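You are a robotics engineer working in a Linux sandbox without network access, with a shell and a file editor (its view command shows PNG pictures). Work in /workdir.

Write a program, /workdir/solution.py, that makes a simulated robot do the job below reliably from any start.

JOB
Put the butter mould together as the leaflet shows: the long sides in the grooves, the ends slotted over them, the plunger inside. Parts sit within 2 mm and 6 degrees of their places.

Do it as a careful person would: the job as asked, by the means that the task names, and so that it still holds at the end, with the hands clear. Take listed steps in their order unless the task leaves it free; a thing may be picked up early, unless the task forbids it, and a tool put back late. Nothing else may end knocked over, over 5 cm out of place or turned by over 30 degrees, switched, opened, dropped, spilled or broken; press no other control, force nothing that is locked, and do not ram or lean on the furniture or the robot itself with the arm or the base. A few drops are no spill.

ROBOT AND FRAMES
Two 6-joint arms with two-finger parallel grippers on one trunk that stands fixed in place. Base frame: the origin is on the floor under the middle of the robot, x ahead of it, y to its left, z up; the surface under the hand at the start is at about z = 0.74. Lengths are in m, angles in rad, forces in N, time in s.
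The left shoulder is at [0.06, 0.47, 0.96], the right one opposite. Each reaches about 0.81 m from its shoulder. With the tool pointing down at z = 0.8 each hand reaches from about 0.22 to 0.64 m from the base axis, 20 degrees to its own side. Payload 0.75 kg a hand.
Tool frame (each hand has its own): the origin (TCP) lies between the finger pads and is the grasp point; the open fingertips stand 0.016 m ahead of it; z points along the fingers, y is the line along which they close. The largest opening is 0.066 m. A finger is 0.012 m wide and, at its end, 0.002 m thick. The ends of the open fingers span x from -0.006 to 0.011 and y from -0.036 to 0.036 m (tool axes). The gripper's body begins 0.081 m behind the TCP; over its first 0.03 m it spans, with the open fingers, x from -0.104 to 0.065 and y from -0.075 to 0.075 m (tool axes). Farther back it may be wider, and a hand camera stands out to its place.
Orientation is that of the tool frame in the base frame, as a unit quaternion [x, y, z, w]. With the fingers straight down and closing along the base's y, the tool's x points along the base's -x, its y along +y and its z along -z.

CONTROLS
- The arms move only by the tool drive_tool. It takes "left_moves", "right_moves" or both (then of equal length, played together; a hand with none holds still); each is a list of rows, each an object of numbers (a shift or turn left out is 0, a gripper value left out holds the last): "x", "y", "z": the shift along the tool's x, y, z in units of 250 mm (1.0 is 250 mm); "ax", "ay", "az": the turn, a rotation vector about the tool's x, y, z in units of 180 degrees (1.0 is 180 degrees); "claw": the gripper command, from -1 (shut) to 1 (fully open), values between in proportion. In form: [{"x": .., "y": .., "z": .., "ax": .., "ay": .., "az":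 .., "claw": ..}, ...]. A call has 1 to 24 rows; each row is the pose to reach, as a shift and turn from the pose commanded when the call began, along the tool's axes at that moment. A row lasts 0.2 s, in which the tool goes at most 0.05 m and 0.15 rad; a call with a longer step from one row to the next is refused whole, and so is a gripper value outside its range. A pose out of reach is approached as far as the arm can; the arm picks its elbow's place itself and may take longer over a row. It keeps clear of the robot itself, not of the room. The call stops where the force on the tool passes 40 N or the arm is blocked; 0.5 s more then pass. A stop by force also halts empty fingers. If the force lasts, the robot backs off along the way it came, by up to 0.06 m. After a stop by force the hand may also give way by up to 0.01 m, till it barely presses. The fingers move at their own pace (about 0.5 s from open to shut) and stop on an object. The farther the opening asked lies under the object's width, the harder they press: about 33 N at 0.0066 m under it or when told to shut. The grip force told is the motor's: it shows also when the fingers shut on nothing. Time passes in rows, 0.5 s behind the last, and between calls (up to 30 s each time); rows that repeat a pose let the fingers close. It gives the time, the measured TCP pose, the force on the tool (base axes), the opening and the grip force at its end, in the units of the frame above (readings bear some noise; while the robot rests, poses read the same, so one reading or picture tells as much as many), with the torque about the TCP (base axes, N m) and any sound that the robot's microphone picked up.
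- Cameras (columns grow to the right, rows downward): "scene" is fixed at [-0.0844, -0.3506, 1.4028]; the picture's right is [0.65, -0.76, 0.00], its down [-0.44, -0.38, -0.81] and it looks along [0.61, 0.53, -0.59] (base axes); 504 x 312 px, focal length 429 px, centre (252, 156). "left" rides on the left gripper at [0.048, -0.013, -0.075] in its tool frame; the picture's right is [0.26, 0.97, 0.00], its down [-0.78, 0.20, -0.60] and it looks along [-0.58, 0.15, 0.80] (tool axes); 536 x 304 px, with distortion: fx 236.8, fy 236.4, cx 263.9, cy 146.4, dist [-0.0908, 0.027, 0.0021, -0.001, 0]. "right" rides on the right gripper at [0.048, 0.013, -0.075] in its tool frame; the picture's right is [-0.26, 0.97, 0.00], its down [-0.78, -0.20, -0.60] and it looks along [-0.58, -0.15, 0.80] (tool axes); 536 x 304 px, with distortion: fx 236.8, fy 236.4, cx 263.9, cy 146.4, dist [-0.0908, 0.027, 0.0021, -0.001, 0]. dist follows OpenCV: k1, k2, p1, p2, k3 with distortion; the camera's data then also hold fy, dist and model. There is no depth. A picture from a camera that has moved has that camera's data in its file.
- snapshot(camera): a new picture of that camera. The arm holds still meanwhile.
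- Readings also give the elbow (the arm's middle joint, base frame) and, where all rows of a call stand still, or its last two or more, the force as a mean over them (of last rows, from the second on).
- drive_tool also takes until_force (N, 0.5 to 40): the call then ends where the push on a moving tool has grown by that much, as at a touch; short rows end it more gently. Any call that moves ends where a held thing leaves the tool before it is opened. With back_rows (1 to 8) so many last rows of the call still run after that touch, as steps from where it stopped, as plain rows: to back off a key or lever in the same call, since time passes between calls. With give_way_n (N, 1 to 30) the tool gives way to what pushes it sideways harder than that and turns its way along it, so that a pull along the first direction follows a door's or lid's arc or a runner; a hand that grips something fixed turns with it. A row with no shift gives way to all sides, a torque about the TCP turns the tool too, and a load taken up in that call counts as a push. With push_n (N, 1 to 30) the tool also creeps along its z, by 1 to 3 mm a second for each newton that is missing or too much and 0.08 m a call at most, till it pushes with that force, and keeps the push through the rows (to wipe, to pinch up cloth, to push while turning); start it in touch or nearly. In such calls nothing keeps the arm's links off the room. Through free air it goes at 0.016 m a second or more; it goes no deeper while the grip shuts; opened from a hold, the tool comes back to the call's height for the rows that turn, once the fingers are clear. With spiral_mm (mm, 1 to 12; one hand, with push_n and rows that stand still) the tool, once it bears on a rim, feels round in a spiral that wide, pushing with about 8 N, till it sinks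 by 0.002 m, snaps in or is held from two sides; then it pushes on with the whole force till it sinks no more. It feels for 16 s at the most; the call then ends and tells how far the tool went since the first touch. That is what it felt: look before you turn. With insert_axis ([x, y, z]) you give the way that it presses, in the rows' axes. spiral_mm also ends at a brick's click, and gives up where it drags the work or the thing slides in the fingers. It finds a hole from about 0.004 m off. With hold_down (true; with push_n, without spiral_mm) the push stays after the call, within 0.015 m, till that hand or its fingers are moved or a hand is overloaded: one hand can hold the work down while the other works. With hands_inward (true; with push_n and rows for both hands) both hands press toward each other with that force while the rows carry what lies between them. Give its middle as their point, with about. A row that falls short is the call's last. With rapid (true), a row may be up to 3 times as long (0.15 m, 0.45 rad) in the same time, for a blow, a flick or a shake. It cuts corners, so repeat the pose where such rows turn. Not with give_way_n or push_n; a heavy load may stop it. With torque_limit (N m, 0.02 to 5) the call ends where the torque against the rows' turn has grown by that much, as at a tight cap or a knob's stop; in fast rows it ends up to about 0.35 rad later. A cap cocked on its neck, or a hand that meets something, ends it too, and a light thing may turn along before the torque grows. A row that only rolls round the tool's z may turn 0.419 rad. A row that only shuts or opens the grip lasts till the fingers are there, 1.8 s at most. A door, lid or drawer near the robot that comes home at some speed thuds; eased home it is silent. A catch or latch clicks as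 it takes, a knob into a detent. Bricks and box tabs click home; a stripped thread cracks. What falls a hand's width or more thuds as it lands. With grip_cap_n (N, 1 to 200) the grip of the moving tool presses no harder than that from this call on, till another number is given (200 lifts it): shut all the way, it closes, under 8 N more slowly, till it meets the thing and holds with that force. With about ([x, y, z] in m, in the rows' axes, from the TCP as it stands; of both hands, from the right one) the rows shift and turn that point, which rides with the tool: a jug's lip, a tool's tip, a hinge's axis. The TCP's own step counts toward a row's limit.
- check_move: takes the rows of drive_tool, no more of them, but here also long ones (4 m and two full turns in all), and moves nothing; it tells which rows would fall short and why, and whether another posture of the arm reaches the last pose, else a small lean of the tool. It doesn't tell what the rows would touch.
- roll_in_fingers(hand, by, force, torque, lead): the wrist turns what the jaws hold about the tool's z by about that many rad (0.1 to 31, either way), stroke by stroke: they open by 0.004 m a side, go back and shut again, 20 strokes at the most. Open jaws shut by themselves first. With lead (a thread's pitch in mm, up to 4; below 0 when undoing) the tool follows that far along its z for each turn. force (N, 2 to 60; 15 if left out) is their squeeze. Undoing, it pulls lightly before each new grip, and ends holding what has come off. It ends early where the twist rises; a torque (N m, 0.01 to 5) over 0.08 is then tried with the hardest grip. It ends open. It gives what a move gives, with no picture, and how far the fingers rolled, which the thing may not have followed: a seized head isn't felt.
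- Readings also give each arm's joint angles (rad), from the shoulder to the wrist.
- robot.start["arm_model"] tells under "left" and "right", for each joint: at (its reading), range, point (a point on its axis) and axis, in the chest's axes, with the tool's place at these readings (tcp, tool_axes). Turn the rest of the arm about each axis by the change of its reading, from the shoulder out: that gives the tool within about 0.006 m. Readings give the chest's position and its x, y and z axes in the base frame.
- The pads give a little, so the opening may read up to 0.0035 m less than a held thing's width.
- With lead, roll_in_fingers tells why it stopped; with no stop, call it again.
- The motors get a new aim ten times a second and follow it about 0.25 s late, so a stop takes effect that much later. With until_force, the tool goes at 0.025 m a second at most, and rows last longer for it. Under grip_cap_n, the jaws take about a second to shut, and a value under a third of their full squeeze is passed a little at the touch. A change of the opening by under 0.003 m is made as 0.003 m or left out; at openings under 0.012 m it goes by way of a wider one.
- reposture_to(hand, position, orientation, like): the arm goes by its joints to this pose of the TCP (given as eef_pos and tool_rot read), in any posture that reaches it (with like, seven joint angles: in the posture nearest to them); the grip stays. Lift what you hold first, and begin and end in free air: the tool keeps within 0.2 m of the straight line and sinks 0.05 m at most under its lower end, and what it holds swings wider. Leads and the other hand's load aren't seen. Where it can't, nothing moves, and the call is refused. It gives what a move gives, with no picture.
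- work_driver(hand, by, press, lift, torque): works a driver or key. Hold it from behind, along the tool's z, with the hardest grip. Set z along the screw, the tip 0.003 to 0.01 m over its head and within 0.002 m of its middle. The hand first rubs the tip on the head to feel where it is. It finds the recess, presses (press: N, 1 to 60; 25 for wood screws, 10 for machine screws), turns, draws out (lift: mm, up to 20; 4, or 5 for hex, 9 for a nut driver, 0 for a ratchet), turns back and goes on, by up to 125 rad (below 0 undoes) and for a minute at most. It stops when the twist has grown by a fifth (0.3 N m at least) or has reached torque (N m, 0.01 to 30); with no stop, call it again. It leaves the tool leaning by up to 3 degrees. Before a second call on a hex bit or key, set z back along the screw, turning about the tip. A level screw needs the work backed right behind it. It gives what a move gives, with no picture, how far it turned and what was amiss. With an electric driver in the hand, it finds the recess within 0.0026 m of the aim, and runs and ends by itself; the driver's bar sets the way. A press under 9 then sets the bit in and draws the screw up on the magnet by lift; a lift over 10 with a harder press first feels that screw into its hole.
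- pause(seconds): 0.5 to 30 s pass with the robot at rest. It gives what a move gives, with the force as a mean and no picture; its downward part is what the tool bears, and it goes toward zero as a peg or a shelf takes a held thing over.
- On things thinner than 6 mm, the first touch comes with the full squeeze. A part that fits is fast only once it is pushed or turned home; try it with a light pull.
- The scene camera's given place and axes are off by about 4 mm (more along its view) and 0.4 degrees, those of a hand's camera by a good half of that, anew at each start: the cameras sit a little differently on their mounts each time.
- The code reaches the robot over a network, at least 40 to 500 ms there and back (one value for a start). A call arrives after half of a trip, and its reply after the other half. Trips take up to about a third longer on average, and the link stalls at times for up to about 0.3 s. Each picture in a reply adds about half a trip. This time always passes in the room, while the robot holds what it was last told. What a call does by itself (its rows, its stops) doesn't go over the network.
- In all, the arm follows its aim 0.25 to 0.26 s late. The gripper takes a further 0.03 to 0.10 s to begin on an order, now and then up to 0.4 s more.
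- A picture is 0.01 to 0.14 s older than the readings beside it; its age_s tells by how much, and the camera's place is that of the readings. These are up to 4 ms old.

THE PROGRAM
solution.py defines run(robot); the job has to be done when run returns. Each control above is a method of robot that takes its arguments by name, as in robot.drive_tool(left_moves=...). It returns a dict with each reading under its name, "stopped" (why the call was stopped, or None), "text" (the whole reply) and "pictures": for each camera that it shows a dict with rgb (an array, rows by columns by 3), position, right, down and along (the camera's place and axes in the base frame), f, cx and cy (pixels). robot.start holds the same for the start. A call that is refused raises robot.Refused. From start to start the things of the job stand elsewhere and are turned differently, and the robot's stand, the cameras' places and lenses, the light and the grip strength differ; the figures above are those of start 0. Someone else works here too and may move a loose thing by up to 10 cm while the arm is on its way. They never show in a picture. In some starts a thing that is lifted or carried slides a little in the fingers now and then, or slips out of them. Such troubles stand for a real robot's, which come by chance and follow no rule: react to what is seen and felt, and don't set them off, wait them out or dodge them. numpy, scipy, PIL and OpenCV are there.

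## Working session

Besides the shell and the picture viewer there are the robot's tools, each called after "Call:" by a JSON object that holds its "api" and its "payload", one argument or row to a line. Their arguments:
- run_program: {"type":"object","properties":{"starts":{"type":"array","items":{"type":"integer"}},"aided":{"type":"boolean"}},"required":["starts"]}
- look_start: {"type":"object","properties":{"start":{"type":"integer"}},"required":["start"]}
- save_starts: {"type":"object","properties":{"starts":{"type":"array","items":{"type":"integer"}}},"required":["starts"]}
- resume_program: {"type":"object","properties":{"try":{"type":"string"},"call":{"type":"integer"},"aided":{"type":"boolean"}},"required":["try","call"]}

Start 0 reads:
clock: 0.0
left_eef_pos: [0.367, 0.1994, 0.9759]
left_tool_rot: [0.002, 1.0, 0.007, -0.008]
left_wrist_force: [0.3, -0.1, -0.5]
left_moment: [0.01, 0.01, 0.03]
left_grip_width: 0.066
left_finger_force: 0.1
left_joint angles: [0.723, 0.211, 0.0, 1.58, 0.0, 1.374, 0.717]
left_elbow: [0.1509, 0.3899, 1.2411]
right_eef_pos: [0.3942, -0.2156, 1.0142]
right_tool_rot: [-0.002, 1.0, -0.006, -0.008]
right_wrist_force: [-0.3, -0.1, -0.4]
right_moment: [-0.06, -0.01, -0.02]
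right_grip_width: 0.066
right_finger_force: 0.0
right_joint angles: [0.651, 0.227, 0.0, 1.428, 0.0, 1.51, 0.646]
right_elbow: [0.1598, -0.3939, 1.239]
chest position: [0.0001, -0.0001, 0.96]
chest axes: [[1.0, 0.0, 0.0], [0.0, 1.0, 0.0], [0.0, 0.0, 1.0]]
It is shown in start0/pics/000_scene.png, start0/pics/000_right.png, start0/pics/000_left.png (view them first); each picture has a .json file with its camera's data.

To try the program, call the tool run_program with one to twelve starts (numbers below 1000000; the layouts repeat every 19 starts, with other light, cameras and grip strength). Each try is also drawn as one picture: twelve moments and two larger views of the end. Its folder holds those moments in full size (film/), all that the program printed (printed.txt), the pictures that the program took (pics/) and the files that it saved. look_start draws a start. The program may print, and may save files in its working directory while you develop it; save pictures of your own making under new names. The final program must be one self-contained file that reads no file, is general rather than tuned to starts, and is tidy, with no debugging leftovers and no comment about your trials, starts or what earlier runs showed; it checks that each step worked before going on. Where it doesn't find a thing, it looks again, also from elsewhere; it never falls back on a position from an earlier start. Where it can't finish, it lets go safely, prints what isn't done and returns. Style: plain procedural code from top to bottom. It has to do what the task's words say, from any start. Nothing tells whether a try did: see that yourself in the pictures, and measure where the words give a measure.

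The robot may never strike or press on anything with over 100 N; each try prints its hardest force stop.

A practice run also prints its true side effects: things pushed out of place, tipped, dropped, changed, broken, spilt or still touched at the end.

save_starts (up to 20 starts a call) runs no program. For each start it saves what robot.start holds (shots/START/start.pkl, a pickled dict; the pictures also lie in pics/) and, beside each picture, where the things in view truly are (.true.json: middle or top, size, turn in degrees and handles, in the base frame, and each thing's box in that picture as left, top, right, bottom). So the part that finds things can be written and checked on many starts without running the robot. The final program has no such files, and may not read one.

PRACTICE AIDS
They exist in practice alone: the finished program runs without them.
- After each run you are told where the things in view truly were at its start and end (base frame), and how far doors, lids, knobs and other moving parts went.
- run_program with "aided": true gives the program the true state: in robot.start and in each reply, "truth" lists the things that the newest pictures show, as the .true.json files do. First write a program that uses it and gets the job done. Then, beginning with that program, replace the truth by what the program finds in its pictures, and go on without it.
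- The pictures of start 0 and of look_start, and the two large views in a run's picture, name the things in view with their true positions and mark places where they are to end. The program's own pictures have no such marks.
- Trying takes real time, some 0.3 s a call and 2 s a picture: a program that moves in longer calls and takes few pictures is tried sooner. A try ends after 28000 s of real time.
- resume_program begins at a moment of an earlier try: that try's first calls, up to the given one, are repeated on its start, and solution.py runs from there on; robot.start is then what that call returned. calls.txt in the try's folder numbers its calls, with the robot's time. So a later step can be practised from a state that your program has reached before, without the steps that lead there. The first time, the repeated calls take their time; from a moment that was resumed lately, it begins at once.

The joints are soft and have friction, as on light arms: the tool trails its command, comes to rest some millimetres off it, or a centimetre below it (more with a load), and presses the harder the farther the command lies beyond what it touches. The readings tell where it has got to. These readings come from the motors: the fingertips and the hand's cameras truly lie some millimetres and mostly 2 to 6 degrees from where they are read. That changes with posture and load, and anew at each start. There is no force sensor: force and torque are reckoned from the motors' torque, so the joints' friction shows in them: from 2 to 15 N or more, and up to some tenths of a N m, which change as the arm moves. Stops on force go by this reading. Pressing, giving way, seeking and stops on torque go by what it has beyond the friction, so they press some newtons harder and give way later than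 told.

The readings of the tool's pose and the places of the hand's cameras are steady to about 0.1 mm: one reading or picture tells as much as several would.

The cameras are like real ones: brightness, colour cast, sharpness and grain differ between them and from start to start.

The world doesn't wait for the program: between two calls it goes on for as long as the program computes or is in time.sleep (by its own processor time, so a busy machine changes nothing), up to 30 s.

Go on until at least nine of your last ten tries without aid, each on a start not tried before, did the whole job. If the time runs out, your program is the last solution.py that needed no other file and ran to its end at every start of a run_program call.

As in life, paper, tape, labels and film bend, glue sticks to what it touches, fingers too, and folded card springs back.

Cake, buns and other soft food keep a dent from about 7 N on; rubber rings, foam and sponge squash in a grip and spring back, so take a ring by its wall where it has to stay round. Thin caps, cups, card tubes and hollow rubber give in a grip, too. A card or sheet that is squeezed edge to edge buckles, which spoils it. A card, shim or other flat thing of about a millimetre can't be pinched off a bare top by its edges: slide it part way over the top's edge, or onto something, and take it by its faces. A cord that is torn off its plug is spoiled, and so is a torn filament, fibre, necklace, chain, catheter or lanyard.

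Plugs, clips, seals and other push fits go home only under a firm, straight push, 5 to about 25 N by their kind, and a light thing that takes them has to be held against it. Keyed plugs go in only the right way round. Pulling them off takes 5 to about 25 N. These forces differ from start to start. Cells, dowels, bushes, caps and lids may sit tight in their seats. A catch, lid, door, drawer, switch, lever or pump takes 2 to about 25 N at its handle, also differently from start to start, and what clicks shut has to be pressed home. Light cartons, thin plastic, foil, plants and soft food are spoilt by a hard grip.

```bash
cd /workdir; ls -laR . | head -50; cat start0/pics/*.json; nproc; python3 -V
```

```text
.:
total 16
drwxr-xr-x  4 agent agent 4096 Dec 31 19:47 .
drwxr-xr-x 22 root  root  4096 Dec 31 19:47 ..
drwxr-xr-x  2 agent agent 4096 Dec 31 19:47 pics
drwxr-xr-x  3 agent agent 4096 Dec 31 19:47 start0

./pics:
total 8
drwxr-xr-x 2 agent agent 4096 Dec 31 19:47 .
drwxr-xr-x 4 agent agent 4096 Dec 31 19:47 ..

./start0:
total 12
drwxr-xr-x 3 agent agent 4096 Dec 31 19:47 .
drwxr-xr-x 4 agent agent 4096 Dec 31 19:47 ..
drwxr-xr-x 2 agent agent 4096 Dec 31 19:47 pics

./start0/pics:
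total 740
drwxr-xr-x 2 agent agent   4096 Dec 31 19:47 .
drwxr-xr-x 3 agent agent   4096 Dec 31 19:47 ..
-rw-r--r-- 1 agent agent    272 Jan  1  1970 000_left.json
-rw-r--r-- 1 agent agent 270541 Jan  1  1970 000_left.png
-rw-r--r-- 1 agent agent    276 Jan  1  1970 000_right.json
-rw-r--r-- 1 agent agent 223105 Jan  1  1970 000_right.png
-rw-r--r-- 1 agent agent    199 Jan  1  1970 000_scene.json
-rw-r--r-- 1 agent agent 234413 Jan  1  1970 000_scene.png
{"position": [0.3207, 0.1863, 1.052], "right": [-0.252, 0.9675, 0.0172], "down": [0.7857, 0.1942, 0.5874], "along": [0.565, 0.1614, -0.8091], "f": 236.8, "cx": 263.9, "cy": 146.4, "fy": 236.4, "dist": [-0.0908, 0.027, 0.0021, -0.001, 0], "model": "radial", "age_s": 0.024}{"position": [0.3473, -0.2025, 1.09], "right": [0.2519, 0.9676, -0.0175], "down": [0.7862, -0.1941, 0.5866], "along": [0.5642, -0.1616, -0.8097], "f": 236.8, "cx": 263.9, "cy": 146.4, "fy": 236.4, "dist": [-0.0908, 0.027, 0.0021, -0.001, 0], "model": "radial", "age_s": 0.014}{"position": [-0.0844, -0.3506, 1.4028], "right": [0.6527, -0.7576, 0.0], "down": [-0.4438, -0.3823, -0.8105], "along": [0.6141, 0.529, -0.5857], "f": 428.6, "cx": 252.0, "cy": 156.0, "age_s": 0.046}2
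Python 3.13.15
```

View /workdir/start0/pics/000_scene.png

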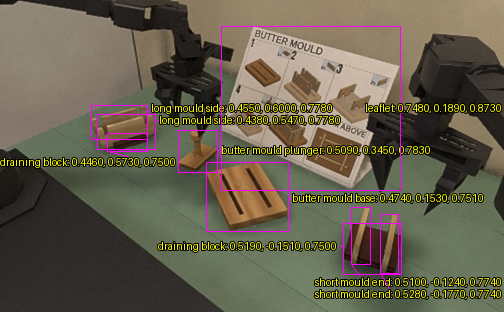

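View /workdir/start0/pics/000_right.png

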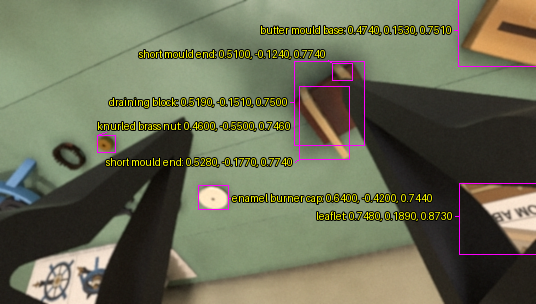

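View /workdir/start0/pics/000_left.png

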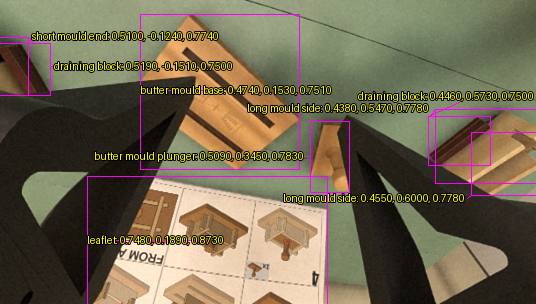

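Call:
{"api": "save_starts", "payload": {
  "starts": [0,1,2,3,4,5,6,7,8,9,10,11,12,13,14,15,16,17,18]
}}

```text
shots/0: start.pkl, pics/000_scene.true.json, pics/000_right.true.json, pics/000_left.true.json
shots/1: start.pkl, pics/000_scene.true.json, pics/000_right.true.json, pics/000_left.true.json
shots/2: start.pkl, pics/000_scene.true.json, pics/000_right.true.json, pics/000_left.true.json
shots/3: start.pkl, pics/000_scene.true.json, pics/000_right.true.json, pics/000_left.true.json
shots/4: start.pkl, pics/000_scene.true.json, pics/000_right.true.json, pics/000_left.true.json
shots/5: start.pkl, pics/000_scene.true.json, pics/000_right.true.json, pics/000_left.true.json
shots/6: start.pkl, pics/000_scene.true.json, pics/000_right.true.json, pics/000_left.true.json
shots/7: start.pkl, pics/000_scene.true.json, pics/000_right.true.json, pics/000_left.true.json
shots/8: start.pkl, pics/000_scene.true.json, pics/000_right.true.json, pics/000_left.true.json
shots/9: start.pkl, pics/000_scene.true.json, pics/000_right.true.json, pics/000_left.true.json
shots/10: start.pkl, pics/000_scene.true.json, pics/000_right.true.json, pics/000_left.true.json
shots/11: start.pkl, pics/000_scene.true.json, pics/000_right.true.json, pics/000_left.true.json
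shots/12: start.pkl, pics/000_scene.true.json, pics/000_right.true.json, pics/000_left.true.json
shots/13: start.pkl, pics/000_scene.true.json, pics/000_right.true.json, pics/000_left.true.json
shots/14: start.pkl, pics/000_scene.true.json, pics/000_right.true.json, pics/000_left.true.json
shots/15: start.pkl, pics/000_scene.true.json, pics/000_right.true.json, pics/000_left.true.json
shots/16: start.pkl, pics/000_scene.true.json, pics/000_right.true.json, pics/000_left.true.json
shots/17: start.pkl, pics/000_scene.true.json, pics/000_right.true.json, pics/000_left.true.json
shots/18: start.pkl, pics/000_scene.true.json, pics/000_right.true.json, pics/000_left.true.json
```

Call:
{"api": "look_start", "payload": {
  "start": 1
}}

```text
clock: 0.0
left_eef_pos: [0.3533, 0.6814, 0.99]
left_tool_rot: [-0.001, 1.0, -0.008, -0.011]
left_wrist_force: [0.2, -0.5, -0.3]
left_moment: [0.0, -0.03, 0.01]
left_grip_width: 0.0659
left_finger_force: 0.0
left_joint angles: [-0.625, 0.051, 0.0, 1.745, 0.0, 1.374, -0.623]
left_elbow: [0.1198, 0.5139, 1.257]
right_eef_pos: [0.3174, -0.1553, 1.0497]
right_tool_rot: [-0.002, 1.0, -0.009, -0.006]
right_wrist_force: [-1.0, 0.4, 0.4]
right_moment: [-0.04, 0.01, -0.01]
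right_grip_width: 0.0659
right_finger_force: 0.0
right_joint angles: [0.887, 0.175, 0.0, 1.381, 0.0, 1.606, 0.881]
right_elbow: [0.1301, -0.384, 1.2451]
chest position: [-0.0002, 0.0003, 0.9599]
chest axes: [[1.0, 0.0, 0.0], [0.0, 1.0, 0.0], [0.0, 0.0, 1.0]]
pictures: runs/002_start1/pics/000_scene.png, runs/002_start1/pics/000_right.png, runs/002_start1/pics/000_left.png
```

```bash
cd /workdir; ls shots/0 shots/0/pics; cat shots/0/pics/000_scene.true.json; echo; cat shots/0/pics/000_right.true.json; python3 -c "
import pickle
d=pickle.load(open('shots/0/start.pkl','rb'))
for k,v in d.items():
    if k=='pictures':
        for c,p in v.items(): print(c,{a:(b if a!='rgb' else b.shape) for a,b in p.items()})
    else: print(k,repr(v))
"
```

```text
shots/0:
pics
start.pkl

shots/0/pics:
000_left.json
000_left.png
000_left.true.json
000_right.json
000_right.png
000_right.true.json
000_scene.json
000_scene.png
000_scene.true.json
{"time_s": 0.0, "things": [{"name": "butter mould base", "centre": [0.474, 0.153, 0.751], "size": [0.19, 0.135, 0.022], "yaw": -119.0, "tilt": 0, "foot_top_z": [0.74, 0.762], "box": [206, 162, 288, 231]}, {"name": "long mould side", "centre": [0.455, 0.6, 0.778], "size": [0.15, 0.01, 0.06], "yaw": -18.0, "tilt": 0, "foot_top_z": [0.748, 0.808], "box": [91, 105, 147, 139]}, {"name": "short mould end", "centre": [0.51, -0.124, 0.774], "size": [0.112, 0.01, 0.053], "yaw": 18.0, "tilt": 0, "foot_top_z": [0.748, 0.801], "box": [351, 207, 370, 264]}, {"name": "long mould side", "centre": [0.438, 0.547, 0.778], "size": [0.15, 0.01, 0.06], "yaw": -18.0, "tilt": 0, "foot_top_z": [0.748, 0.808], "box": [97, 114, 155, 149]}, {"name": "short mould end", "centre": [0.528, -0.177, 0.774], "size": [0.112, 0.01, 0.053], "yaw": 18.0, "tilt": 0, "foot_top_z": [0.748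, 0.801], "box": [380, 214, 398, 273]}, {"name": "butter mould plunger", "centre": [0.509, 0.345, 0.783], "size": [0.099, 0.055, 0.087], "yaw": 11.0, "tilt": 0, "foot_top_z": [0.74, 0.827], "box": [178, 130, 217, 172]}, {"name": "draining block", "centre": [0.519, -0.151, 0.75], "size": [0.1, 0.09, 0.02], "yaw": -72.0, "tilt": 0, "foot_top_z": [0.74, 0.76], "box": [343, 223, 401, 274]}, {"name": "leaflet", "centre": [0.748, 0.189, 0.873], "size": [0.42, 0.193, 0.265], "yaw": -88.0, "tilt": 0, "foot_top_z": [0.74, 1.005], "box": [221, 26, 400, 190]}, {"name": "enamel burner cap", "centre": [0.64, -0.42, 0.744], "size": [0.06, 0.06, 0.009], "yaw": -90.0, "tilt": 0, "foot_top_z": [0.74, 0.749]}, {"name": "knurled brass nut", "centre": [0.46, -0.55, 0.746], "size": [0.026, 0.026, 0.013], "yaw": -90.0, "tilt": 0, "foot_top_z": [0.74, 0.753]}, {"name": "draining block", "centre": [0.446, 0.573, 0.75], "size": [0.1, 0.09, 0.02], "yaw": -108.0, "tilt": 0, "foot_top_z": [0.74, 0.76], "box": [107, 133, 147, 151]}]}
{"time_s": 0.0, "things": [{"name": "butter mould base", "centre": [0.474, 0.153, 0.751], "size": [0.19, 0.135, 0.022], "yaw": -119.0, "tilt": 0, "foot_top_z": [0.74, 0.762], "box": [458, -11, 540, 66]}, {"name": "long mould side", "centre": [0.455, 0.6, 0.778], "size": [0.15, 0.01, 0.06], "yaw": -18.0, "tilt": 0, "foot_top_z": [0.748, 0.808]}, {"name": "short mould end", "centre": [0.51, -0.124, 0.774], "size": [0.112, 0.01, 0.053], "yaw": 18.0, "tilt": 0, "foot_top_z": [0.748, 0.801], "box": [332, 63, 352, 80]}, {"name": "long mould side", "centre": [0.438, 0.547, 0.778], "size": [0.15, 0.01, 0.06], "yaw": -18.0, "tilt": 0, "foot_top_z": [0.748, 0.808]}, {"name": "short mould end", "centre": [0.528, -0.177, 0.774], "size": [0.112, 0.01, 0.053], "yaw": 18.0, "tilt": 0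, "foot_top_z": [0.748, 0.801], "box": [299, 86, 349, 159]}, {"name": "butter mould plunger", "centre": [0.509, 0.345, 0.783], "size": [0.099, 0.055, 0.087], "yaw": 11.0, "tilt": 0, "foot_top_z": [0.74, 0.827]}, {"name": "draining block", "centre": [0.519, -0.151, 0.75], "size": [0.1, 0.09, 0.02], "yaw": -72.0, "tilt": 0, "foot_top_z": [0.74, 0.76], "box": [294, 61, 364, 145]}, {"name": "leaflet", "centre": [0.748, 0.189, 0.873], "size": [0.42, 0.193, 0.265], "yaw": -88.0, "tilt": 0, "foot_top_z": [0.74, 1.005], "box": [459, 183, 540, 254]}, {"name": "enamel burner cap", "centre": [0.64, -0.42, 0.744], "size": [0.06, 0.06, 0.009], "yaw": -90.0, "tilt": 0, "foot_top_z": [0.74, 0.749], "box": [198, 185, 228, 209]}, {"name": "knurled brass nut", "centre": [0.46, -0.55, 0.746], "size": [0.026, 0.026, 0.013], "yaw": -90.0, "tilt": 0, "foot_top_z": [0.74, 0.753], "box": [97, 135, 115, 152]}, {"name": "draining block", "centre": [0.446, 0.573, 0.75], "size": [0.1, 0.09, 0.02], "yaw": -108.0, "tilt": 0, "foot_top_z": [0.74, 0.76]}]}stopped None
text 'clock: 0.0\nleft_eef_pos: [0.367, 0.1994, 0.9759]\nleft_tool_rot: [0.002, 1.0, 0.007, -0.008]\nleft_wrist_force: [0.3, -0.1, -0.5]\nleft_moment: [0.01, 0.01, 0.03]\nleft_grip_width: 0.066\nleft_finger_force: 0.1\nleft_joint angles: [0.723, 0.211, 0.0, 1.58, 0.0, 1.374, 0.717]\nleft_elbow: [0.1509, 0.3899, 1.2411]\nright_eef_pos: [0.3942, -0.2156, 1.0142]\nright_tool_rot: [-0.002, 1.0, -0.006, -0.008]\nright_wrist_force: [-0.3, -0.1, -0.4]\nright_moment: [-0.06, -0.01, -0.02]\nright_grip_width: 0.066\nright_finger_force: 0.0\nright_joint angles: [0.651, 0.227, 0.0, 1.428, 0.0, 1.51, 0.646]\nright_elbow: [0.1598, -0.3939, 1.239]\nchest position: [0.0001, -0.0001, 0.96]\nchest axes: [[1.0, 0.0, 0.0], [0.0, 1.0, 0.0], [0.0, 0.0, 1.0]]'
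clock 0.0
left_eef_pos [0.367, 0.1994, 0.9759]
left_tool_rot [0.002, 1.0, 0.007, -0.008]
left_wrist_force [0.3, -0.1, -0.5]
left_moment [0.01, 0.01, 0.03]
left_grip_width 0.066
left_finger_force 0.1
left_joint angles [0.723, 0.211, 0.0, 1.58, 0.0, 1.374, 0.717]
left_elbow [0.1509, 0.3899, 1.2411]
right_eef_pos [0.3942, -0.2156, 1.0142]
right_tool_rot [-0.002, 1.0, -0.006, -0.008]
right_wrist_force [-0.3, -0.1, -0.4]
right_moment [-0.06, -0.01, -0.02]
right_grip_width 0.066
right_finger_force 0.0
right_joint angles [0.651, 0.227, 0.0, 1.428, 0.0, 1.51, 0.646]
right_elbow [0.1598, -0.3939, 1.239]
chest position [0.0001, -0.0001, 0.96]
chest axes [[1.0, 0.0, 0.0], [0.0, 1.0, 0.0], [0.0, 0.0, 1.0]]
scene {'position': array([-0.0844, -0.3506,  1.4028]), 'right': array([ 0.6527, -0.7576,  0.    ]), 'down': array([-0.4438, -0.3823, -0.8105]), 'along': array([ 0.6141,  0.529 , -0.5857]), 'f': 428.6, 'cx': 252.0, 'cy': 156.0, 'age_s': 0.046, 'rgb': (312, 504, 3)}
right {'position': array([ 0.3473, -0.2025,  1.09  ]), 'right': array([ 0.2519,  0.9676, -0.0175]), 'down': array([ 0.7862, -0.1941,  0.5866]), 'along': array([ 0.5642, -0.1616, -0.8097]), 'f': 236.8, 'cx': 263.9, 'cy': 146.4, 'fy': 236.4, 'dist': array([-0.0908,  0.027 ,  0.0021, -0.001 ,  0.    ]), 'model': 'radial', 'age_s': 0.014, 'rgb': (304, 536, 3)}
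left {'position': array([0.3207, 0.1863, 1.052 ]), 'right': array([-0.252 ,  0.9675,  0.0172]), 'down': array([0.7857, 0.1942, 0.5874]), 'along': array([ 0.565 ,  0.1614, -0.8091]), 'f': 236.8, 'cx': 263.9, 'cy': 146.4, 'fy': 236.4, 'dist': array([-0.0908,  0.027 ,  0.0021, -0.001 ,  0.    ]), 'model': 'radial', 'age_s': 0.024, 'rgb': (304, 536, 3)}
arm_model {'left': {'at': [0.72274, 0.21049, 0.0, 1.58005, -0.00052, 1.3727, 0.71785], 'range': [[-3.05433, 3.05433], [-1.81514, 1.22173], [0.0, 0.0], [0.03491, 3.10669], [-3.05433, 3.05433], [-1.8326, 2.19911], [-3.05433, 3.05433]], 'point': [[0.06, 0.47, -0.048], [0.06, 0.47, 0.0], [0.06, 0.47, 0.0], [0.1507, 0.39, 0.2809], [0.2971, 0.2609, 0.2373], [0.3703, 0.1963, 0.2155], [0.3686, 0.1979, 0.1108]], 'axis': [[0.0, 0.0, -1.0], [0.6615, 0.75, 0.0], [0.0, 0.0, 0.0], [0.6615, 0.75, 0.0], [-0.7319, 0.6456, 0.2181], [0.6616, 0.7499, 0.0006], [0.016, -0.0148, 0.9998]], 'slides': [False, False, False, False, False, False, False], 'tcp': [0.3671, 0.1993, 0.0158], 'tool_axes': [[-0.9999, 0.0042, 0.0153], [0.0044, 0.9999, 0.0148], [-0.0152, 0.0148, -0.9998]]}, 'right': {'at': [0.65066, 0.22689, 0.0, 1.42698, 0.0, 1.50901, 0.64595], 'range': [[-3.05433, 3.05433], [-1.81514, 1.22173], [0.0, 0.0], [0.03491, 3.10669], [-3.05433, 3.05433], [-1.8326, 2.19911], [-3.05433, 3.05433]], 'point': [[0.06, -0.47, -0.0481], [0.06, -0.47, 0.0], [0.06, -0.47, 0.0], [0.1599, -0.394, 0.2789], [0.3184, -0.2733, 0.2623], [0.3977, -0.2129, 0.254], [0.396, -0.2142, 0.1493]], 'axis': [[0.0, 0.0, 1.0], [-0.6057, 0.7957, 0.0], [0.0, 0.0, 0.0], [-0.6057, 0.7957, 0.0], [0.7929, 0.6036, -0.083], [-0.6057, 0.7957, 0.0], [-0.017, -0.0129, -0.9998]], 'slides': [False, False, False, False, False, False, False], 'tcp': [0.3944, -0.2155, 0.0543], 'tool_axes': [[-0.9999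, -0.0038, 0.0162], [-0.004, 0.9999, -0.0128], [-0.0162, -0.0129, -0.9998]]}}
```

View /workdir/runs/002_start1/pics/000_scene.png

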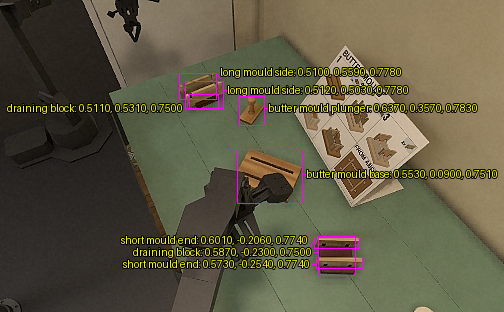

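```bash
cd /workdir; mkdir -p dev; cat > dev/ov.py <<'E'
import pickle,json,numpy as np,cv2
from PIL import Image
ims=[]
for s in range(19):
    d=pickle.load(open(f'shots/{s}/start.pkl','rb'))
    p=d['pictures']['scene']
    t=json.load(open(f'shots/{s}/pics/000_scene.true.json'))['things']
    print(s,'cam',p['position'],p['along'],p['f'],p['rgb'].shape, 'L',d['left_eef_pos'],'R',d['right_eef_pos'], d['chest position'])
    for x in t:
        print('    ',x['name'],x['centre'],x['size'],x['yaw'],x['foot_top_z'], 'box' in x)
    im=p['rgb'].copy(); cv2.putText(im,str(s),(5,25),0,0.9,(255,255,0),2)
    ims.append(im)
ims.append(ims[0]*0)
for k in range(0,20,6):
    sub=ims[k:k+6]
    while len(sub)<6: sub.append(ims[0]*0)
    Image.fromarray(np.vstack([np.hstack(sub[:3]),np.hstack(sub[3:])])).save(f'dev/ov{k//6}.png')
E
python3 dev/ov.py
```

```text
0 cam [-0.0844 -0.3506  1.4028] [ 0.6141  0.529  -0.5857] 428.6 (312, 504, 3) L [0.367, 0.1994, 0.9759] R [0.3942, -0.2156, 1.0142] [0.0001, -0.0001, 0.96]
     butter mould base [0.474, 0.153, 0.751] [0.19, 0.135, 0.022] -119.0 [0.74, 0.762] True
     long mould side [0.455, 0.6, 0.778] [0.15, 0.01, 0.06] -18.0 [0.748, 0.808] True
     short mould end [0.51, -0.124, 0.774] [0.112, 0.01, 0.053] 18.0 [0.748, 0.801] True
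     long mould side [0.438, 0.547, 0.778] [0.15, 0.01, 0.06] -18.0 [0.748, 0.808] True
     short mould end [0.528, -0.177, 0.774] [0.112, 0.01, 0.053] 18.0 [0.748, 0.801] True
     butter mould plunger [0.509, 0.345, 0.783] [0.099, 0.055, 0.087] 11.0 [0.74, 0.827] True
     draining block [0.519, -0.151, 0.75] [0.1, 0.09, 0.02] -72.0 [0.74, 0.76] True
     leaflet [0.748, 0.189, 0.873] [0.42, 0.193, 0.265] -88.0 [0.74, 1.005] True
     enamel burner cap [0.64, -0.42, 0.744] [0.06, 0.06, 0.009] -90.0 [0.74, 0.749] False
     knurled brass nut [0.46, -0.55, 0.746] [0.026, 0.026, 0.013] -90.0 [0.74, 0.753] False
     draining block [0.446, 0.573, 0.75] [0.1, 0.09, 0.02] -108.0 [0.74, 0.76] True
1 cam [ 0.2427 -0.3755  1.6521] [ 0.2731  0.5033 -0.8199] 324.3 (312, 504, 3) L [0.3533, 0.6814, 0.99] R [0.3174, -0.1553, 1.0497] [-0.0002, 0.0003, 0.9599]
     butter mould base [0.553, 0.09, 0.751] [0.19, 0.135, 0.022] 127.0 [0.74, 0.762] True
     long mould side [0.51, 0.559, 0.778] [0.15, 0.01, 0.06] 2.0 [0.748, 0.808] True
     short mould end [0.601, -0.206, 0.774] [0.112, 0.01, 0.053] -30.0 [0.748, 0.801] True
     long mould side [0.512, 0.503, 0.778] [0.15, 0.01, 0.06] 2.0 [0.748, 0.808] True
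     short mould end [0.573, -0.254, 0.774] [0.112, 0.01, 0.053] -30.0 [0.748, 0.801] True
     butter mould plunger [0.637, 0.357, 0.783] [0.099, 0.055, 0.087] 32.0 [0.74, 0.827] True
     draining block [0.511, 0.531, 0.75] [0.1, 0.09, 0.02] -88.0 [0.74, 0.76] True
     draining block [0.587, -0.23, 0.75] [0.1, 0.09, 0.02] -120.0 [0.74, 0.76] True
2 cam [0.0135 0.8516 1.3685] [ 0.5249 -0.6196 -0.5836] 372.7 (312, 504, 3) L [0.3225, 0.1453, 1.0053] R [0.2662, -0.1128, 1.0688] [0.0001, 0.0002, 0.9601]
     butter mould base [0.522, 0.15, 0.751] [0.19, 0.135, 0.022] 148.0 [0.74, 0.762] True
     long mould side [0.453, 0.587, 0.778] [0.15, 0.01, 0.06] -23.0 [0.748, 0.808] True
     short mould end [0.446, -0.133, 0.774] [0.112, 0.01, 0.053] 9.0 [0.748, 0.801] True
     long mould side [0.431, 0.536, 0.778] [0.15, 0.01, 0.06] -23.0 [0.748, 0.808] True
     short mould end [0.454, -0.189, 0.774] [0.112, 0.01, 0.053] 9.0 [0.748, 0.801] True
     butter mould plunger [0.568, 0.37, 0.783] [0.099, 0.055, 0.087] -179.0 [0.74, 0.827] True
     draining block [0.45, -0.161, 0.75] [0.1, 0.09, 0.02] -81.0 [0.74, 0.76] True
3 cam [0.1461 0.9095 1.4339] [ 0.3487 -0.699  -0.6243] 318.7 (312, 504, 3) L [0.2803, 0.0724, 1.0829] R [0.3555, -0.2189, 1.0061] [-0.0001, -0.0001, 0.96]
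     butter mould base [0.459, 0.114, 0.751] [0.19, 0.135, 0.022] 48.0 [0.74, 0.762] True
     long mould side [0.496, 0.619, 0.778] [0.15, 0.01, 0.06] 18.0 [0.748, 0.808] True
     short mould end [0.655, -0.172, 0.774] [0.112, 0.01, 0.053] -39.0 [0.748, 0.801] True
     long mould side [0.514, 0.566, 0.778] [0.15, 0.01, 0.06] 18.0 [0.748, 0.808] True
     short mould end [0.62, -0.216, 0.774] [0.112, 0.01, 0.053] -39.0 [0.748, 0.801] True
     butter mould plunger [0.595, 0.422, 0.783] [0.099, 0.055, 0.087] -9.0 [0.74, 0.827] True
     new flame crown [0.5, -0.43, 0.747] [0.056, 0.056, 0.014] -90.0 [0.74, 0.754] True
     draining block [0.638, -0.194, 0.75] [0.1, 0.09, 0.02] -129.0 [0.74, 0.76] True
     knurled brass nut [0.46, -0.55, 0.746] [0.026, 0.026, 0.013] -90.0 [0.74, 0.753] False
     enamel burner cap [0.64, -0.42, 0.744] [0.06, 0.06, 0.009] -90.0 [0.74, 0.749] True
4 cam [ 0.244  -0.5655  1.9262] [ 0.2202  0.5537 -0.8031] 428.6 (312, 504, 3) L [0.3349, 0.7053, 0.993] R [0.3746, -0.1829, 0.9748] [-0.0001, -0.0001, 0.96]
     butter mould base [0.506, 0.12, 0.751] [0.19, 0.135, 0.022] -179.0 [0.74, 0.762] True
     long mould side [0.567, 0.561, 0.778] [0.15, 0.01, 0.06] -13.0 [0.748, 0.808] True
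     short mould end [0.606, -0.138, 0.774] [0.112, 0.01, 0.053] -13.0 [0.748, 0.801] True
     long mould side [0.555, 0.506, 0.778] [0.15, 0.01, 0.06] -13.0 [0.748, 0.808] True
     short mould end [0.594, -0.193, 0.774] [0.112, 0.01, 0.053] -13.0 [0.748, 0.801] True
     butter mould plunger [0.609, 0.353, 0.783] [0.099, 0.055, 0.087] -101.0 [0.74, 0.827] True
     draining block [0.6, -0.166, 0.75] [0.1, 0.09, 0.02] -103.0 [0.74, 0.76] True
     draining block [0.561, 0.534, 0.75] [0.1, 0.09, 0.02] -103.0 [0.74, 0.76] True
5 cam [0.0593 0.5874 1.6977] [ 0.3937 -0.3878 -0.8334] 289.2 (312, 504, 3) L [0.3441, 0.6934, 0.9859] R [0.4598, -0.2978, 0.9851] [0.0001, 0.0002, 0.9598]
     butter mould base [0.536, 0.156, 0.751] [0.19, 0.135, 0.022] -108.0 [0.74, 0.762] True
     long mould side [0.557, 0.538, 0.778] [0.15, 0.01, 0.06] 29.0 [0.748, 0.808] True
     short mould end [0.603, -0.221, 0.774] [0.112, 0.01, 0.053] -13.0 [0.748, 0.801] True
     long mould side [0.584, 0.489, 0.778] [0.15, 0.01, 0.06] 29.0 [0.748, 0.808] True
     short mould end [0.591, -0.276, 0.774] [0.112, 0.01, 0.053] -13.0 [0.748, 0.801] True
     butter mould plunger [0.535, 0.386, 0.783] [0.099, 0.055, 0.087] 3.0 [0.74, 0.827] True
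     draining block [0.597, -0.249, 0.75] [0.1, 0.09, 0.02] -103.0 [0.74, 0.76] True
     new flame crown [0.55, -0.48, 0.747] [0.056, 0.056, 0.014] -90.0 [0.74, 0.754] True
     draining block [0.571, 0.513, 0.75] [0.1, 0.09, 0.02] -61.0 [0.74, 0.76] True
     enamel burner cap [0.69, -0.47, 0.744] [0.06, 0.06, 0.009] -90.0 [0.74, 0.749] True
     knurled brass nut [0.51, -0.6, 0.746] [0.026, 0.026, 0.013] -90.0 [0.74, 0.753] False
     pan support [0.65, -0.61, 0.759] [0.15, 0.15, 0.038] -90.0 [0.74, 0.778] True
6 cam [ 0.3192 -0.3699  1.513 ] [ 0.1815  0.6167 -0.766 ] 428.6 (312, 504, 3) L [0.4395, 0.3551, 0.9866] R [0.2847, -0.0473, 1.0476] [-0.0001, 0.0001, 0.96]
     butter mould base [0.525, 0.199, 0.751] [0.19, 0.135, 0.022] -125.0 [0.74, 0.762] True
     long mould side [0.45, 0.672, 0.778] [0.15, 0.01, 0.06] -27.0 [0.748, 0.808] True
     short mould end [0.459, 0.014, 0.774] [0.112, 0.01, 0.053] -7.0 [0.748, 0.801] True
     long mould side [0.424, 0.622, 0.778] [0.15, 0.01, 0.06] -27.0 [0.748, 0.808] True
     short mould end [0.453, -0.041, 0.774] [0.112, 0.01, 0.053] -7.0 [0.748, 0.801] True
     butter mould plunger [0.483, 0.459, 0.783] [0.099, 0.055, 0.087] 157.0 [0.74, 0.827] True
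     draining block [0.456, -0.013, 0.75] [0.1, 0.09, 0.02] -97.0 [0.74, 0.76] True
     draining block [0.437, 0.647, 0.75] [0.1, 0.09, 0.02] -117.0 [0.74, 0.76] True
     leaflet [0.79, 0.179, 0.873] [0.42, 0.193, 0.265] -84.0 [0.74, 1.005] True
7 cam [0.2517 0.7563 1.5199] [ 0.2909 -0.6355 -0.7152] 335.8 (312, 504, 3) L [0.3387, 0.0988, 1.0328] R [0.3643, -0.2046, 1.0285] [-0.0, 0.0001, 0.9599]
     butter mould base [0.492, 0.083, 0.751] [0.19, 0.135, 0.022] -16.0 [0.74, 0.762] True
     long mould side [0.585, 0.498, 0.778] [0.15, 0.01, 0.06] 39.0 [0.748, 0.808] True
     short mould end [0.561, -0.131, 0.774] [0.112, 0.01, 0.053] -7.0 [0.748, 0.801] True
     long mould side [0.62, 0.455, 0.778] [0.15, 0.01, 0.06] 39.0 [0.748, 0.808] True
     short mould end [0.554, -0.187, 0.774] [0.112, 0.01, 0.053] -7.0 [0.748, 0.801] True
     butter mould plunger [0.511, 0.23, 0.783] [0.099, 0.055, 0.087] -9.0 [0.74, 0.827] True
     draining block [0.558, -0.159, 0.75] [0.1, 0.09, 0.02] -97.0 [0.74, 0.76] True
     new flame crown [0.55, -0.48, 0.747] [0.056, 0.056, 0.014] -90.0 [0.74, 0.754] True
8 cam [ 0.0154 -0.8793  1.5721] [ 0.3755  0.6307 -0.6792] 347.1 (312, 504, 3) L [0.368, 0.1991, 1.0311] R [0.3285, -0.7117, 0.9871] [-0.0, -0.0, 0.96]
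     butter mould base [0.484, 0.12, 0.751] [0.19, 0.135, 0.022] -153.0 [0.74, 0.762] True
     long mould side [0.539, 0.702, 0.778] [0.15, 0.01, 0.06] -17.0 [0.748, 0.808] True
     short mould end [0.618, -0.075, 0.774] [0.112, 0.01, 0.053] -2.0 [0.748, 0.801] True
     long mould side [0.522, 0.648, 0.778] [0.15, 0.01, 0.06] -17.0 [0.748, 0.808] True
     short mould end [0.616, -0.131, 0.774] [0.112, 0.01, 0.053] -2.0 [0.748, 0.801] True
     butter mould plunger [0.458, 0.489, 0.783] [0.099, 0.055, 0.087] 179.0 [0.74, 0.827] True
     burnt flame crown [0.46, -0.54, 0.747] [0.056, 0.056, 0.014] -90.0 [0.74, 0.754] True
     knurled brass nut [0.46, -0.45, 0.746] [0.026, 0.026, 0.013] -90.0 [0.74, 0.753] True
     pan support [0.6, -0.46, 0.759] [0.15, 0.15, 0.038] -90.0 [0.74, 0.778] True
9 cam [-0.0298 -0.2662  1.437 ] [ 0.5443  0.5256 -0.6538] 428.6 (312, 504, 3) L [0.3987, 0.2375, 1.0266] R [0.3238, -0.1413, 1.0291] [-0.0, -0.0, 0.96]
     butter mould base [0.489, 0.155, 0.751] [0.19, 0.135, 0.022] 54.0 [0.74, 0.762] True
     long mould side [0.425, 0.592, 0.778] [0.15, 0.01, 0.06] 20.0 [0.748, 0.808] True
     short mould end [0.537, -0.049, 0.774] [0.112, 0.01, 0.053] -24.0 [0.748, 0.801] True
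     long mould side [0.444, 0.539, 0.778] [0.15, 0.01, 0.06] 20.0 [0.748, 0.808] True
     short mould end [0.515, -0.101, 0.774] [0.112, 0.01, 0.053] -24.0 [0.748, 0.801] True
     butter mould plunger [0.519, 0.343, 0.783] [0.099, 0.055, 0.087] 169.0 [0.74, 0.827] True
     draining block [0.526, -0.075, 0.75] [0.1, 0.09, 0.02] -114.0 [0.74, 0.76] True
     new flame crown [0.5, -0.33, 0.747] [0.056, 0.056, 0.014] -90.0 [0.74, 0.754] False
     leaflet [0.752, 0.222, 0.873] [0.42, 0.193, 0.265] -92.0 [0.74, 1.005] True
     draining block [0.434, 0.565, 0.75] [0.1, 0.09, 0.02] -70.0 [0.74, 0.76] True
10 cam [-0.3813 -0.716   2.0703] [ 0.5085  0.5173 -0.6883] 428.6 (312, 504, 3) L [0.3578, 0.6767, 1.0388] R [0.3504, -0.2281, 1.0824] [-0.0002, -0.0001, 0.96]
     butter mould base [0.496, 0.063, 0.751] [0.19, 0.135, 0.022] -146.0 [0.74, 0.762] True
     long mould side [0.527, 0.551, 0.778] [0.15, 0.01, 0.06] -23.0 [0.748, 0.808] True
     short mould end [0.567, -0.191, 0.774] [0.112, 0.01, 0.053] 27.0 [0.748, 0.801] True
     long mould side [0.505, 0.5, 0.778] [0.15, 0.01, 0.06] -23.0 [0.748, 0.808] True
     short mould end [0.593, -0.24, 0.774] [0.112, 0.01, 0.053] 27.0 [0.748, 0.801] True
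     butter mould plunger [0.535, 0.374, 0.783] [0.099, 0.055, 0.087] -118.0 [0.74, 0.827] True
     draining block [0.516, 0.525, 0.75] [0.1, 0.09, 0.02] -113.0 [0.74, 0.76] True
     draining block [0.58, -0.215, 0.75] [0.1, 0.09, 0.02] -63.0 [0.74, 0.76] True
     new flame crown [0.5, -0.43, 0.747] [0.056, 0.056, 0.014] -90.0 [0.74, 0.754] True
11 cam [0.0395 0.816  1.8503] [ 0.3824 -0.4973 -0.7787] 428.6 (312, 504, 3) L [0.3938, 0.1368, 0.9536] R [0.3793, -0.1722, 0.9742] [-0.0001, 0.0001, 0.96]
     butter mould base [0.52, 0.123, 0.751] [0.19, 0.135, 0.022] -150.0 [0.74, 0.762] True
     long mould side [0.534, 0.541, 0.778] [0.15, 0.01, 0.06] 15.0 [0.748, 0.808] True
     short mould end [0.631, -0.07, 0.774] [0.112, 0.01, 0.053] -24.0 [0.748, 0.801] True
     long mould side [0.549, 0.487, 0.778] [0.15, 0.01, 0.06] 15.0 [0.748, 0.808] True
     short mould end [0.608, -0.121, 0.774] [0.112, 0.01, 0.053] -24.0 [0.748, 0.801] False
     butter mould plunger [0.549, 0.365, 0.783] [0.099, 0.055, 0.087] 3.0 [0.74, 0.827] True
     draining block [0.62, -0.096, 0.75] [0.1, 0.09, 0.02] -114.0 [0.74, 0.76] True
     new flame crown [0.5, -0.43, 0.747] [0.056, 0.056, 0.014] -90.0 [0.74, 0.754] False
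     enamel burner cap [0.64, -0.42, 0.744] [0.06, 0.06, 0.009] -90.0 [0.74, 0.749] True
     leaflet [0.816, 0.238, 0.873] [0.42, 0.193, 0.265] -89.0 [0.74, 1.005] True
     draining block [0.542, 0.514, 0.75] [0.1, 0.09, 0.02] -75.0 [0.74, 0.76] True
     knurled brass nut [0.46, -0.55, 0.746] [0.026, 0.026, 0.013] -90.0 [0.74, 0.753] False
12 cam [0.1935 0.7397 1.6534] [ 0.3177 -0.4281 -0.846 ] 302.4 (312, 504, 3) L [0.3155, 0.1611, 1.0256] R [0.3255, -0.1364, 1.0106] [-0.0, -0.0001, 0.9601]
     butter mould base [0.52, 0.154, 0.751] [0.19, 0.135, 0.022] 99.0 [0.74, 0.762] True
     long mould side [0.473, 0.693, 0.778] [0.15, 0.01, 0.06] 6.0 [0.748, 0.808] True
     short mould end [0.478, -0.038, 0.774] [0.112, 0.01, 0.053] 7.0 [0.748, 0.801] True
     long mould side [0.48, 0.637, 0.778] [0.15, 0.01, 0.06] 6.0 [0.748, 0.808] True
     short mould end [0.484, -0.094, 0.774] [0.112, 0.01, 0.053] 7.0 [0.748, 0.801] True
     butter mould plunger [0.515, 0.467, 0.783] [0.099, 0.055, 0.087] -138.0 [0.74, 0.827] True
     draining block [0.481, -0.066, 0.75] [0.1, 0.09, 0.02] -83.0 [0.74, 0.76] True
     new flame crown [0.5, -0.33, 0.747] [0.056, 0.056, 0.014] -90.0 [0.74, 0.754] False
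     knurled brass nut [0.46, -0.45, 0.746] [0.026, 0.026, 0.013] -90.0 [0.74, 0.753] False
     enamel burner cap [0.64, -0.32, 0.744] [0.06, 0.06, 0.009] -90.0 [0.74, 0.749] True
13 cam [ 0.2519 -0.2855  1.6428] [ 0.2249  0.4429 -0.8679] 323.9 (312, 504, 3) L [0.367, 0.1999, 0.9852] R [0.3292, -0.1278, 1.0085] [-0.0001, -0.0002, 0.9598]
     butter mould base [0.511, 0.136, 0.751] [0.19, 0.135, 0.022] 108.0 [0.74, 0.762] True
     long mould side [0.57, 0.561, 0.778] [0.15, 0.01, 0.06] 3.0 [0.748, 0.808] True
     short mould end [0.421, -0.092, 0.774] [0.112, 0.01, 0.053] 20.0 [0.748, 0.801] True
     long mould side [0.573, 0.505, 0.778] [0.15, 0.01, 0.06] 3.0 [0.748, 0.808] True
     short mould end [0.44, -0.144, 0.774] [0.112, 0.01, 0.053] 20.0 [0.748, 0.801] True
     butter mould plunger [0.521, 0.329, 0.783] [0.099, 0.055, 0.087] -73.0 [0.74, 0.827] True
     draining block [0.431, -0.118, 0.75] [0.1, 0.09, 0.02] -70.0 [0.74, 0.76] True
     new flame crown [0.5, -0.43, 0.747] [0.056, 0.056, 0.014] -90.0 [0.74, 0.754] False
14 cam [0.0694 0.7512 1.3768] [ 0.5684 -0.5826 -0.581 ] 428.6 (312, 504, 3) L [0.3122, 0.166, 1.0531] R [0.4282, -0.2405, 0.9971] [0.0002, 0.0, 0.96]
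     butter mould base [0.543, 0.162, 0.751] [0.19, 0.135, 0.022] 131.0 [0.74, 0.762] True
     long mould side [0.606, 0.509, 0.778] [0.15, 0.01, 0.06] -20.0 [0.748, 0.808] True
     short mould end [0.587, -0.151, 0.774] [0.112, 0.01, 0.053] -10.0 [0.748, 0.801] True
     long mould side [0.587, 0.456, 0.778] [0.15, 0.01, 0.06] -20.0 [0.748, 0.808] True
     short mould end [0.578, -0.207, 0.774] [0.112, 0.01, 0.053] -10.0 [0.748, 0.801] True
     butter mould plunger [0.626, 0.355, 0.783] [0.099, 0.055, 0.087] 26.0 [0.74, 0.827] True
     draining block [0.582, -0.179, 0.75] [0.1, 0.09, 0.02] -100.0 [0.74, 0.76] True
     new flame crown [0.55, -0.38, 0.747] [0.056, 0.056, 0.014] -90.0 [0.74, 0.754] True
     knurled brass nut [0.51, -0.5, 0.746] [0.026, 0.026, 0.013] -90.0 [0.74, 0.753] True
     enamel burner cap [0.69, -0.37, 0.744] [0.06, 0.06, 0.009] -90.0 [0.74, 0.749] True
     pan support [0.65, -0.51, 0.759] [0.15, 0.15, 0.038] -90.0 [0.74, 0.778] True
     burnt flame crown [0.51, -0.59, 0.747] [0.056, 0.056, 0.014] -90.0 [0.74, 0.754] True
15 cam [ 0.3248 -0.6548  1.4298] [ 0.2535  0.7419 -0.6208] 340.0 (312, 504, 3) L [0.3667, 0.6622, 1.0144] R [0.3404, -0.2427, 1.0681] [-0.0001, 0.0, 0.9599]
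     butter mould base [0.423, 0.073, 0.751] [0.19, 0.135, 0.022] -113.0 [0.74, 0.762] True
     long mould side [0.706, 0.482, 0.778] [0.15, 0.01, 0.06] -38.0 [0.748, 0.808] True
     short mould end [0.654, -0.253, 0.774] [0.112, 0.01, 0.053] -27.0 [0.748, 0.801] True
     long mould side [0.671, 0.438, 0.778] [0.15, 0.01, 0.06] -38.0 [0.748, 0.808] True
     short mould end [0.629, -0.303, 0.774] [0.112, 0.01, 0.053] -27.0 [0.748, 0.801] True
     butter mould plunger [0.58, 0.298, 0.783] [0.099, 0.055, 0.087] 8.0 [0.74, 0.827] True
     draining block [0.641, -0.278, 0.75] [0.1, 0.09, 0.02] -117.0 [0.74, 0.76] True
16 cam [-0.1876 -0.8199  2.1542] [ 0.4032  0.5079 -0.7612] 428.6 (312, 504, 3) L [0.349, 0.6867, 0.9781] R [0.3532, -0.2237, 1.0701] [-0.0001, -0.0, 0.9599]
     butter mould base [0.547, 0.162, 0.751] [0.19, 0.135, 0.022] 36.0 [0.74, 0.762] True
     long mould side [0.532, 0.573, 0.778] [0.15, 0.01, 0.06] -25.0 [0.748, 0.808] True
     short mould end [0.524, -0.249, 0.774] [0.112, 0.01, 0.053] 15.0 [0.748, 0.801] True
     long mould side [0.508, 0.522, 0.778] [0.15, 0.01, 0.06] -25.0 [0.748, 0.808] True
     short mould end [0.539, -0.303, 0.774] [0.112, 0.01, 0.053] 15.0 [0.748, 0.801] True
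     butter mould plunger [0.6, 0.394, 0.783] [0.099, 0.055, 0.087] -37.0 [0.74, 0.827] True
     draining block [0.52, 0.547, 0.75] [0.1, 0.09, 0.02] -115.0 [0.74, 0.76] True
     draining block [0.532, -0.276, 0.75] [0.1, 0.09, 0.02] -75.0 [0.74, 0.76] True
17 cam [0.0872 0.7457 1.6665] [ 0.3956 -0.5166 -0.7593] 328.0 (312, 504, 3) L [0.3213, 0.1491, 1.012] R [0.3203, -0.7236, 1.0558] [0.0, 0.0, 0.96]
     butter mould base [0.526, 0.188, 0.751] [0.19, 0.135, 0.022] 21.0 [0.74, 0.762] True
     long mould side [0.462, 0.578, 0.778] [0.15, 0.01, 0.06] 40.0 [0.748, 0.808] True
     short mould end [0.677, -0.193, 0.774] [0.112, 0.01, 0.053] -34.0 [0.748, 0.801] True
     long mould side [0.498, 0.534, 0.778] [0.15, 0.01, 0.06] 40.0 [0.748, 0.808] True
     short mould end [0.646, -0.239, 0.774] [0.112, 0.01, 0.053] -34.0 [0.748, 0.801] True
     butter mould plunger [0.608, 0.454, 0.783] [0.099, 0.055, 0.087] 87.0 [0.74, 0.827] True
     burnt flame crown [0.46, -0.64, 0.747] [0.056, 0.056, 0.014] -90.0 [0.74, 0.754] True
     knurled brass nut [0.46, -0.55, 0.746] [0.026, 0.026, 0.013] -90.0 [0.74, 0.753] True
     pan support [0.6, -0.56, 0.759] [0.15, 0.15, 0.038] -90.0 [0.74, 0.778] True
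18 cam [ 0.2307 -0.3541  1.6532] [ 0.3109  0.4813 -0.8196] 428.6 (312, 504, 3) L [0.4168, 0.7649, 0.9985] R [0.3591, -0.2136, 1.0562] [-0.0, 0.0001, 0.96]
     butter mould base [0.556, 0.113, 0.751] [0.19, 0.135, 0.022] 124.0 [0.74, 0.762] True
     long mould side [0.566, 0.57, 0.778] [0.15, 0.01, 0.06] -31.0 [0.748, 0.808] True
     short mould end [0.558, -0.155, 0.774] [0.112, 0.01, 0.053] -28.0 [0.748, 0.801] True
     long mould side [0.537, 0.522, 0.778] [0.15, 0.01, 0.06] -31.0 [0.748, 0.808] True
     short mould end [0.532, -0.204, 0.774] [0.112, 0.01, 0.053] -28.0 [0.748, 0.801] True
     butter mould plunger [0.54, 0.359, 0.783] [0.099, 0.055, 0.087] 143.0 [0.74, 0.827] True
     draining block [0.552, 0.546, 0.75] [0.1, 0.09, 0.02] -121.0 [0.74, 0.76] True
     draining block [0.545, -0.179, 0.75] [0.1, 0.09, 0.02] -118.0 [0.74, 0.76] True
     new flame crown [0.5, -0.43, 0.747] [0.056, 0.056, 0.014] -90.0 [0.74, 0.754] False
```

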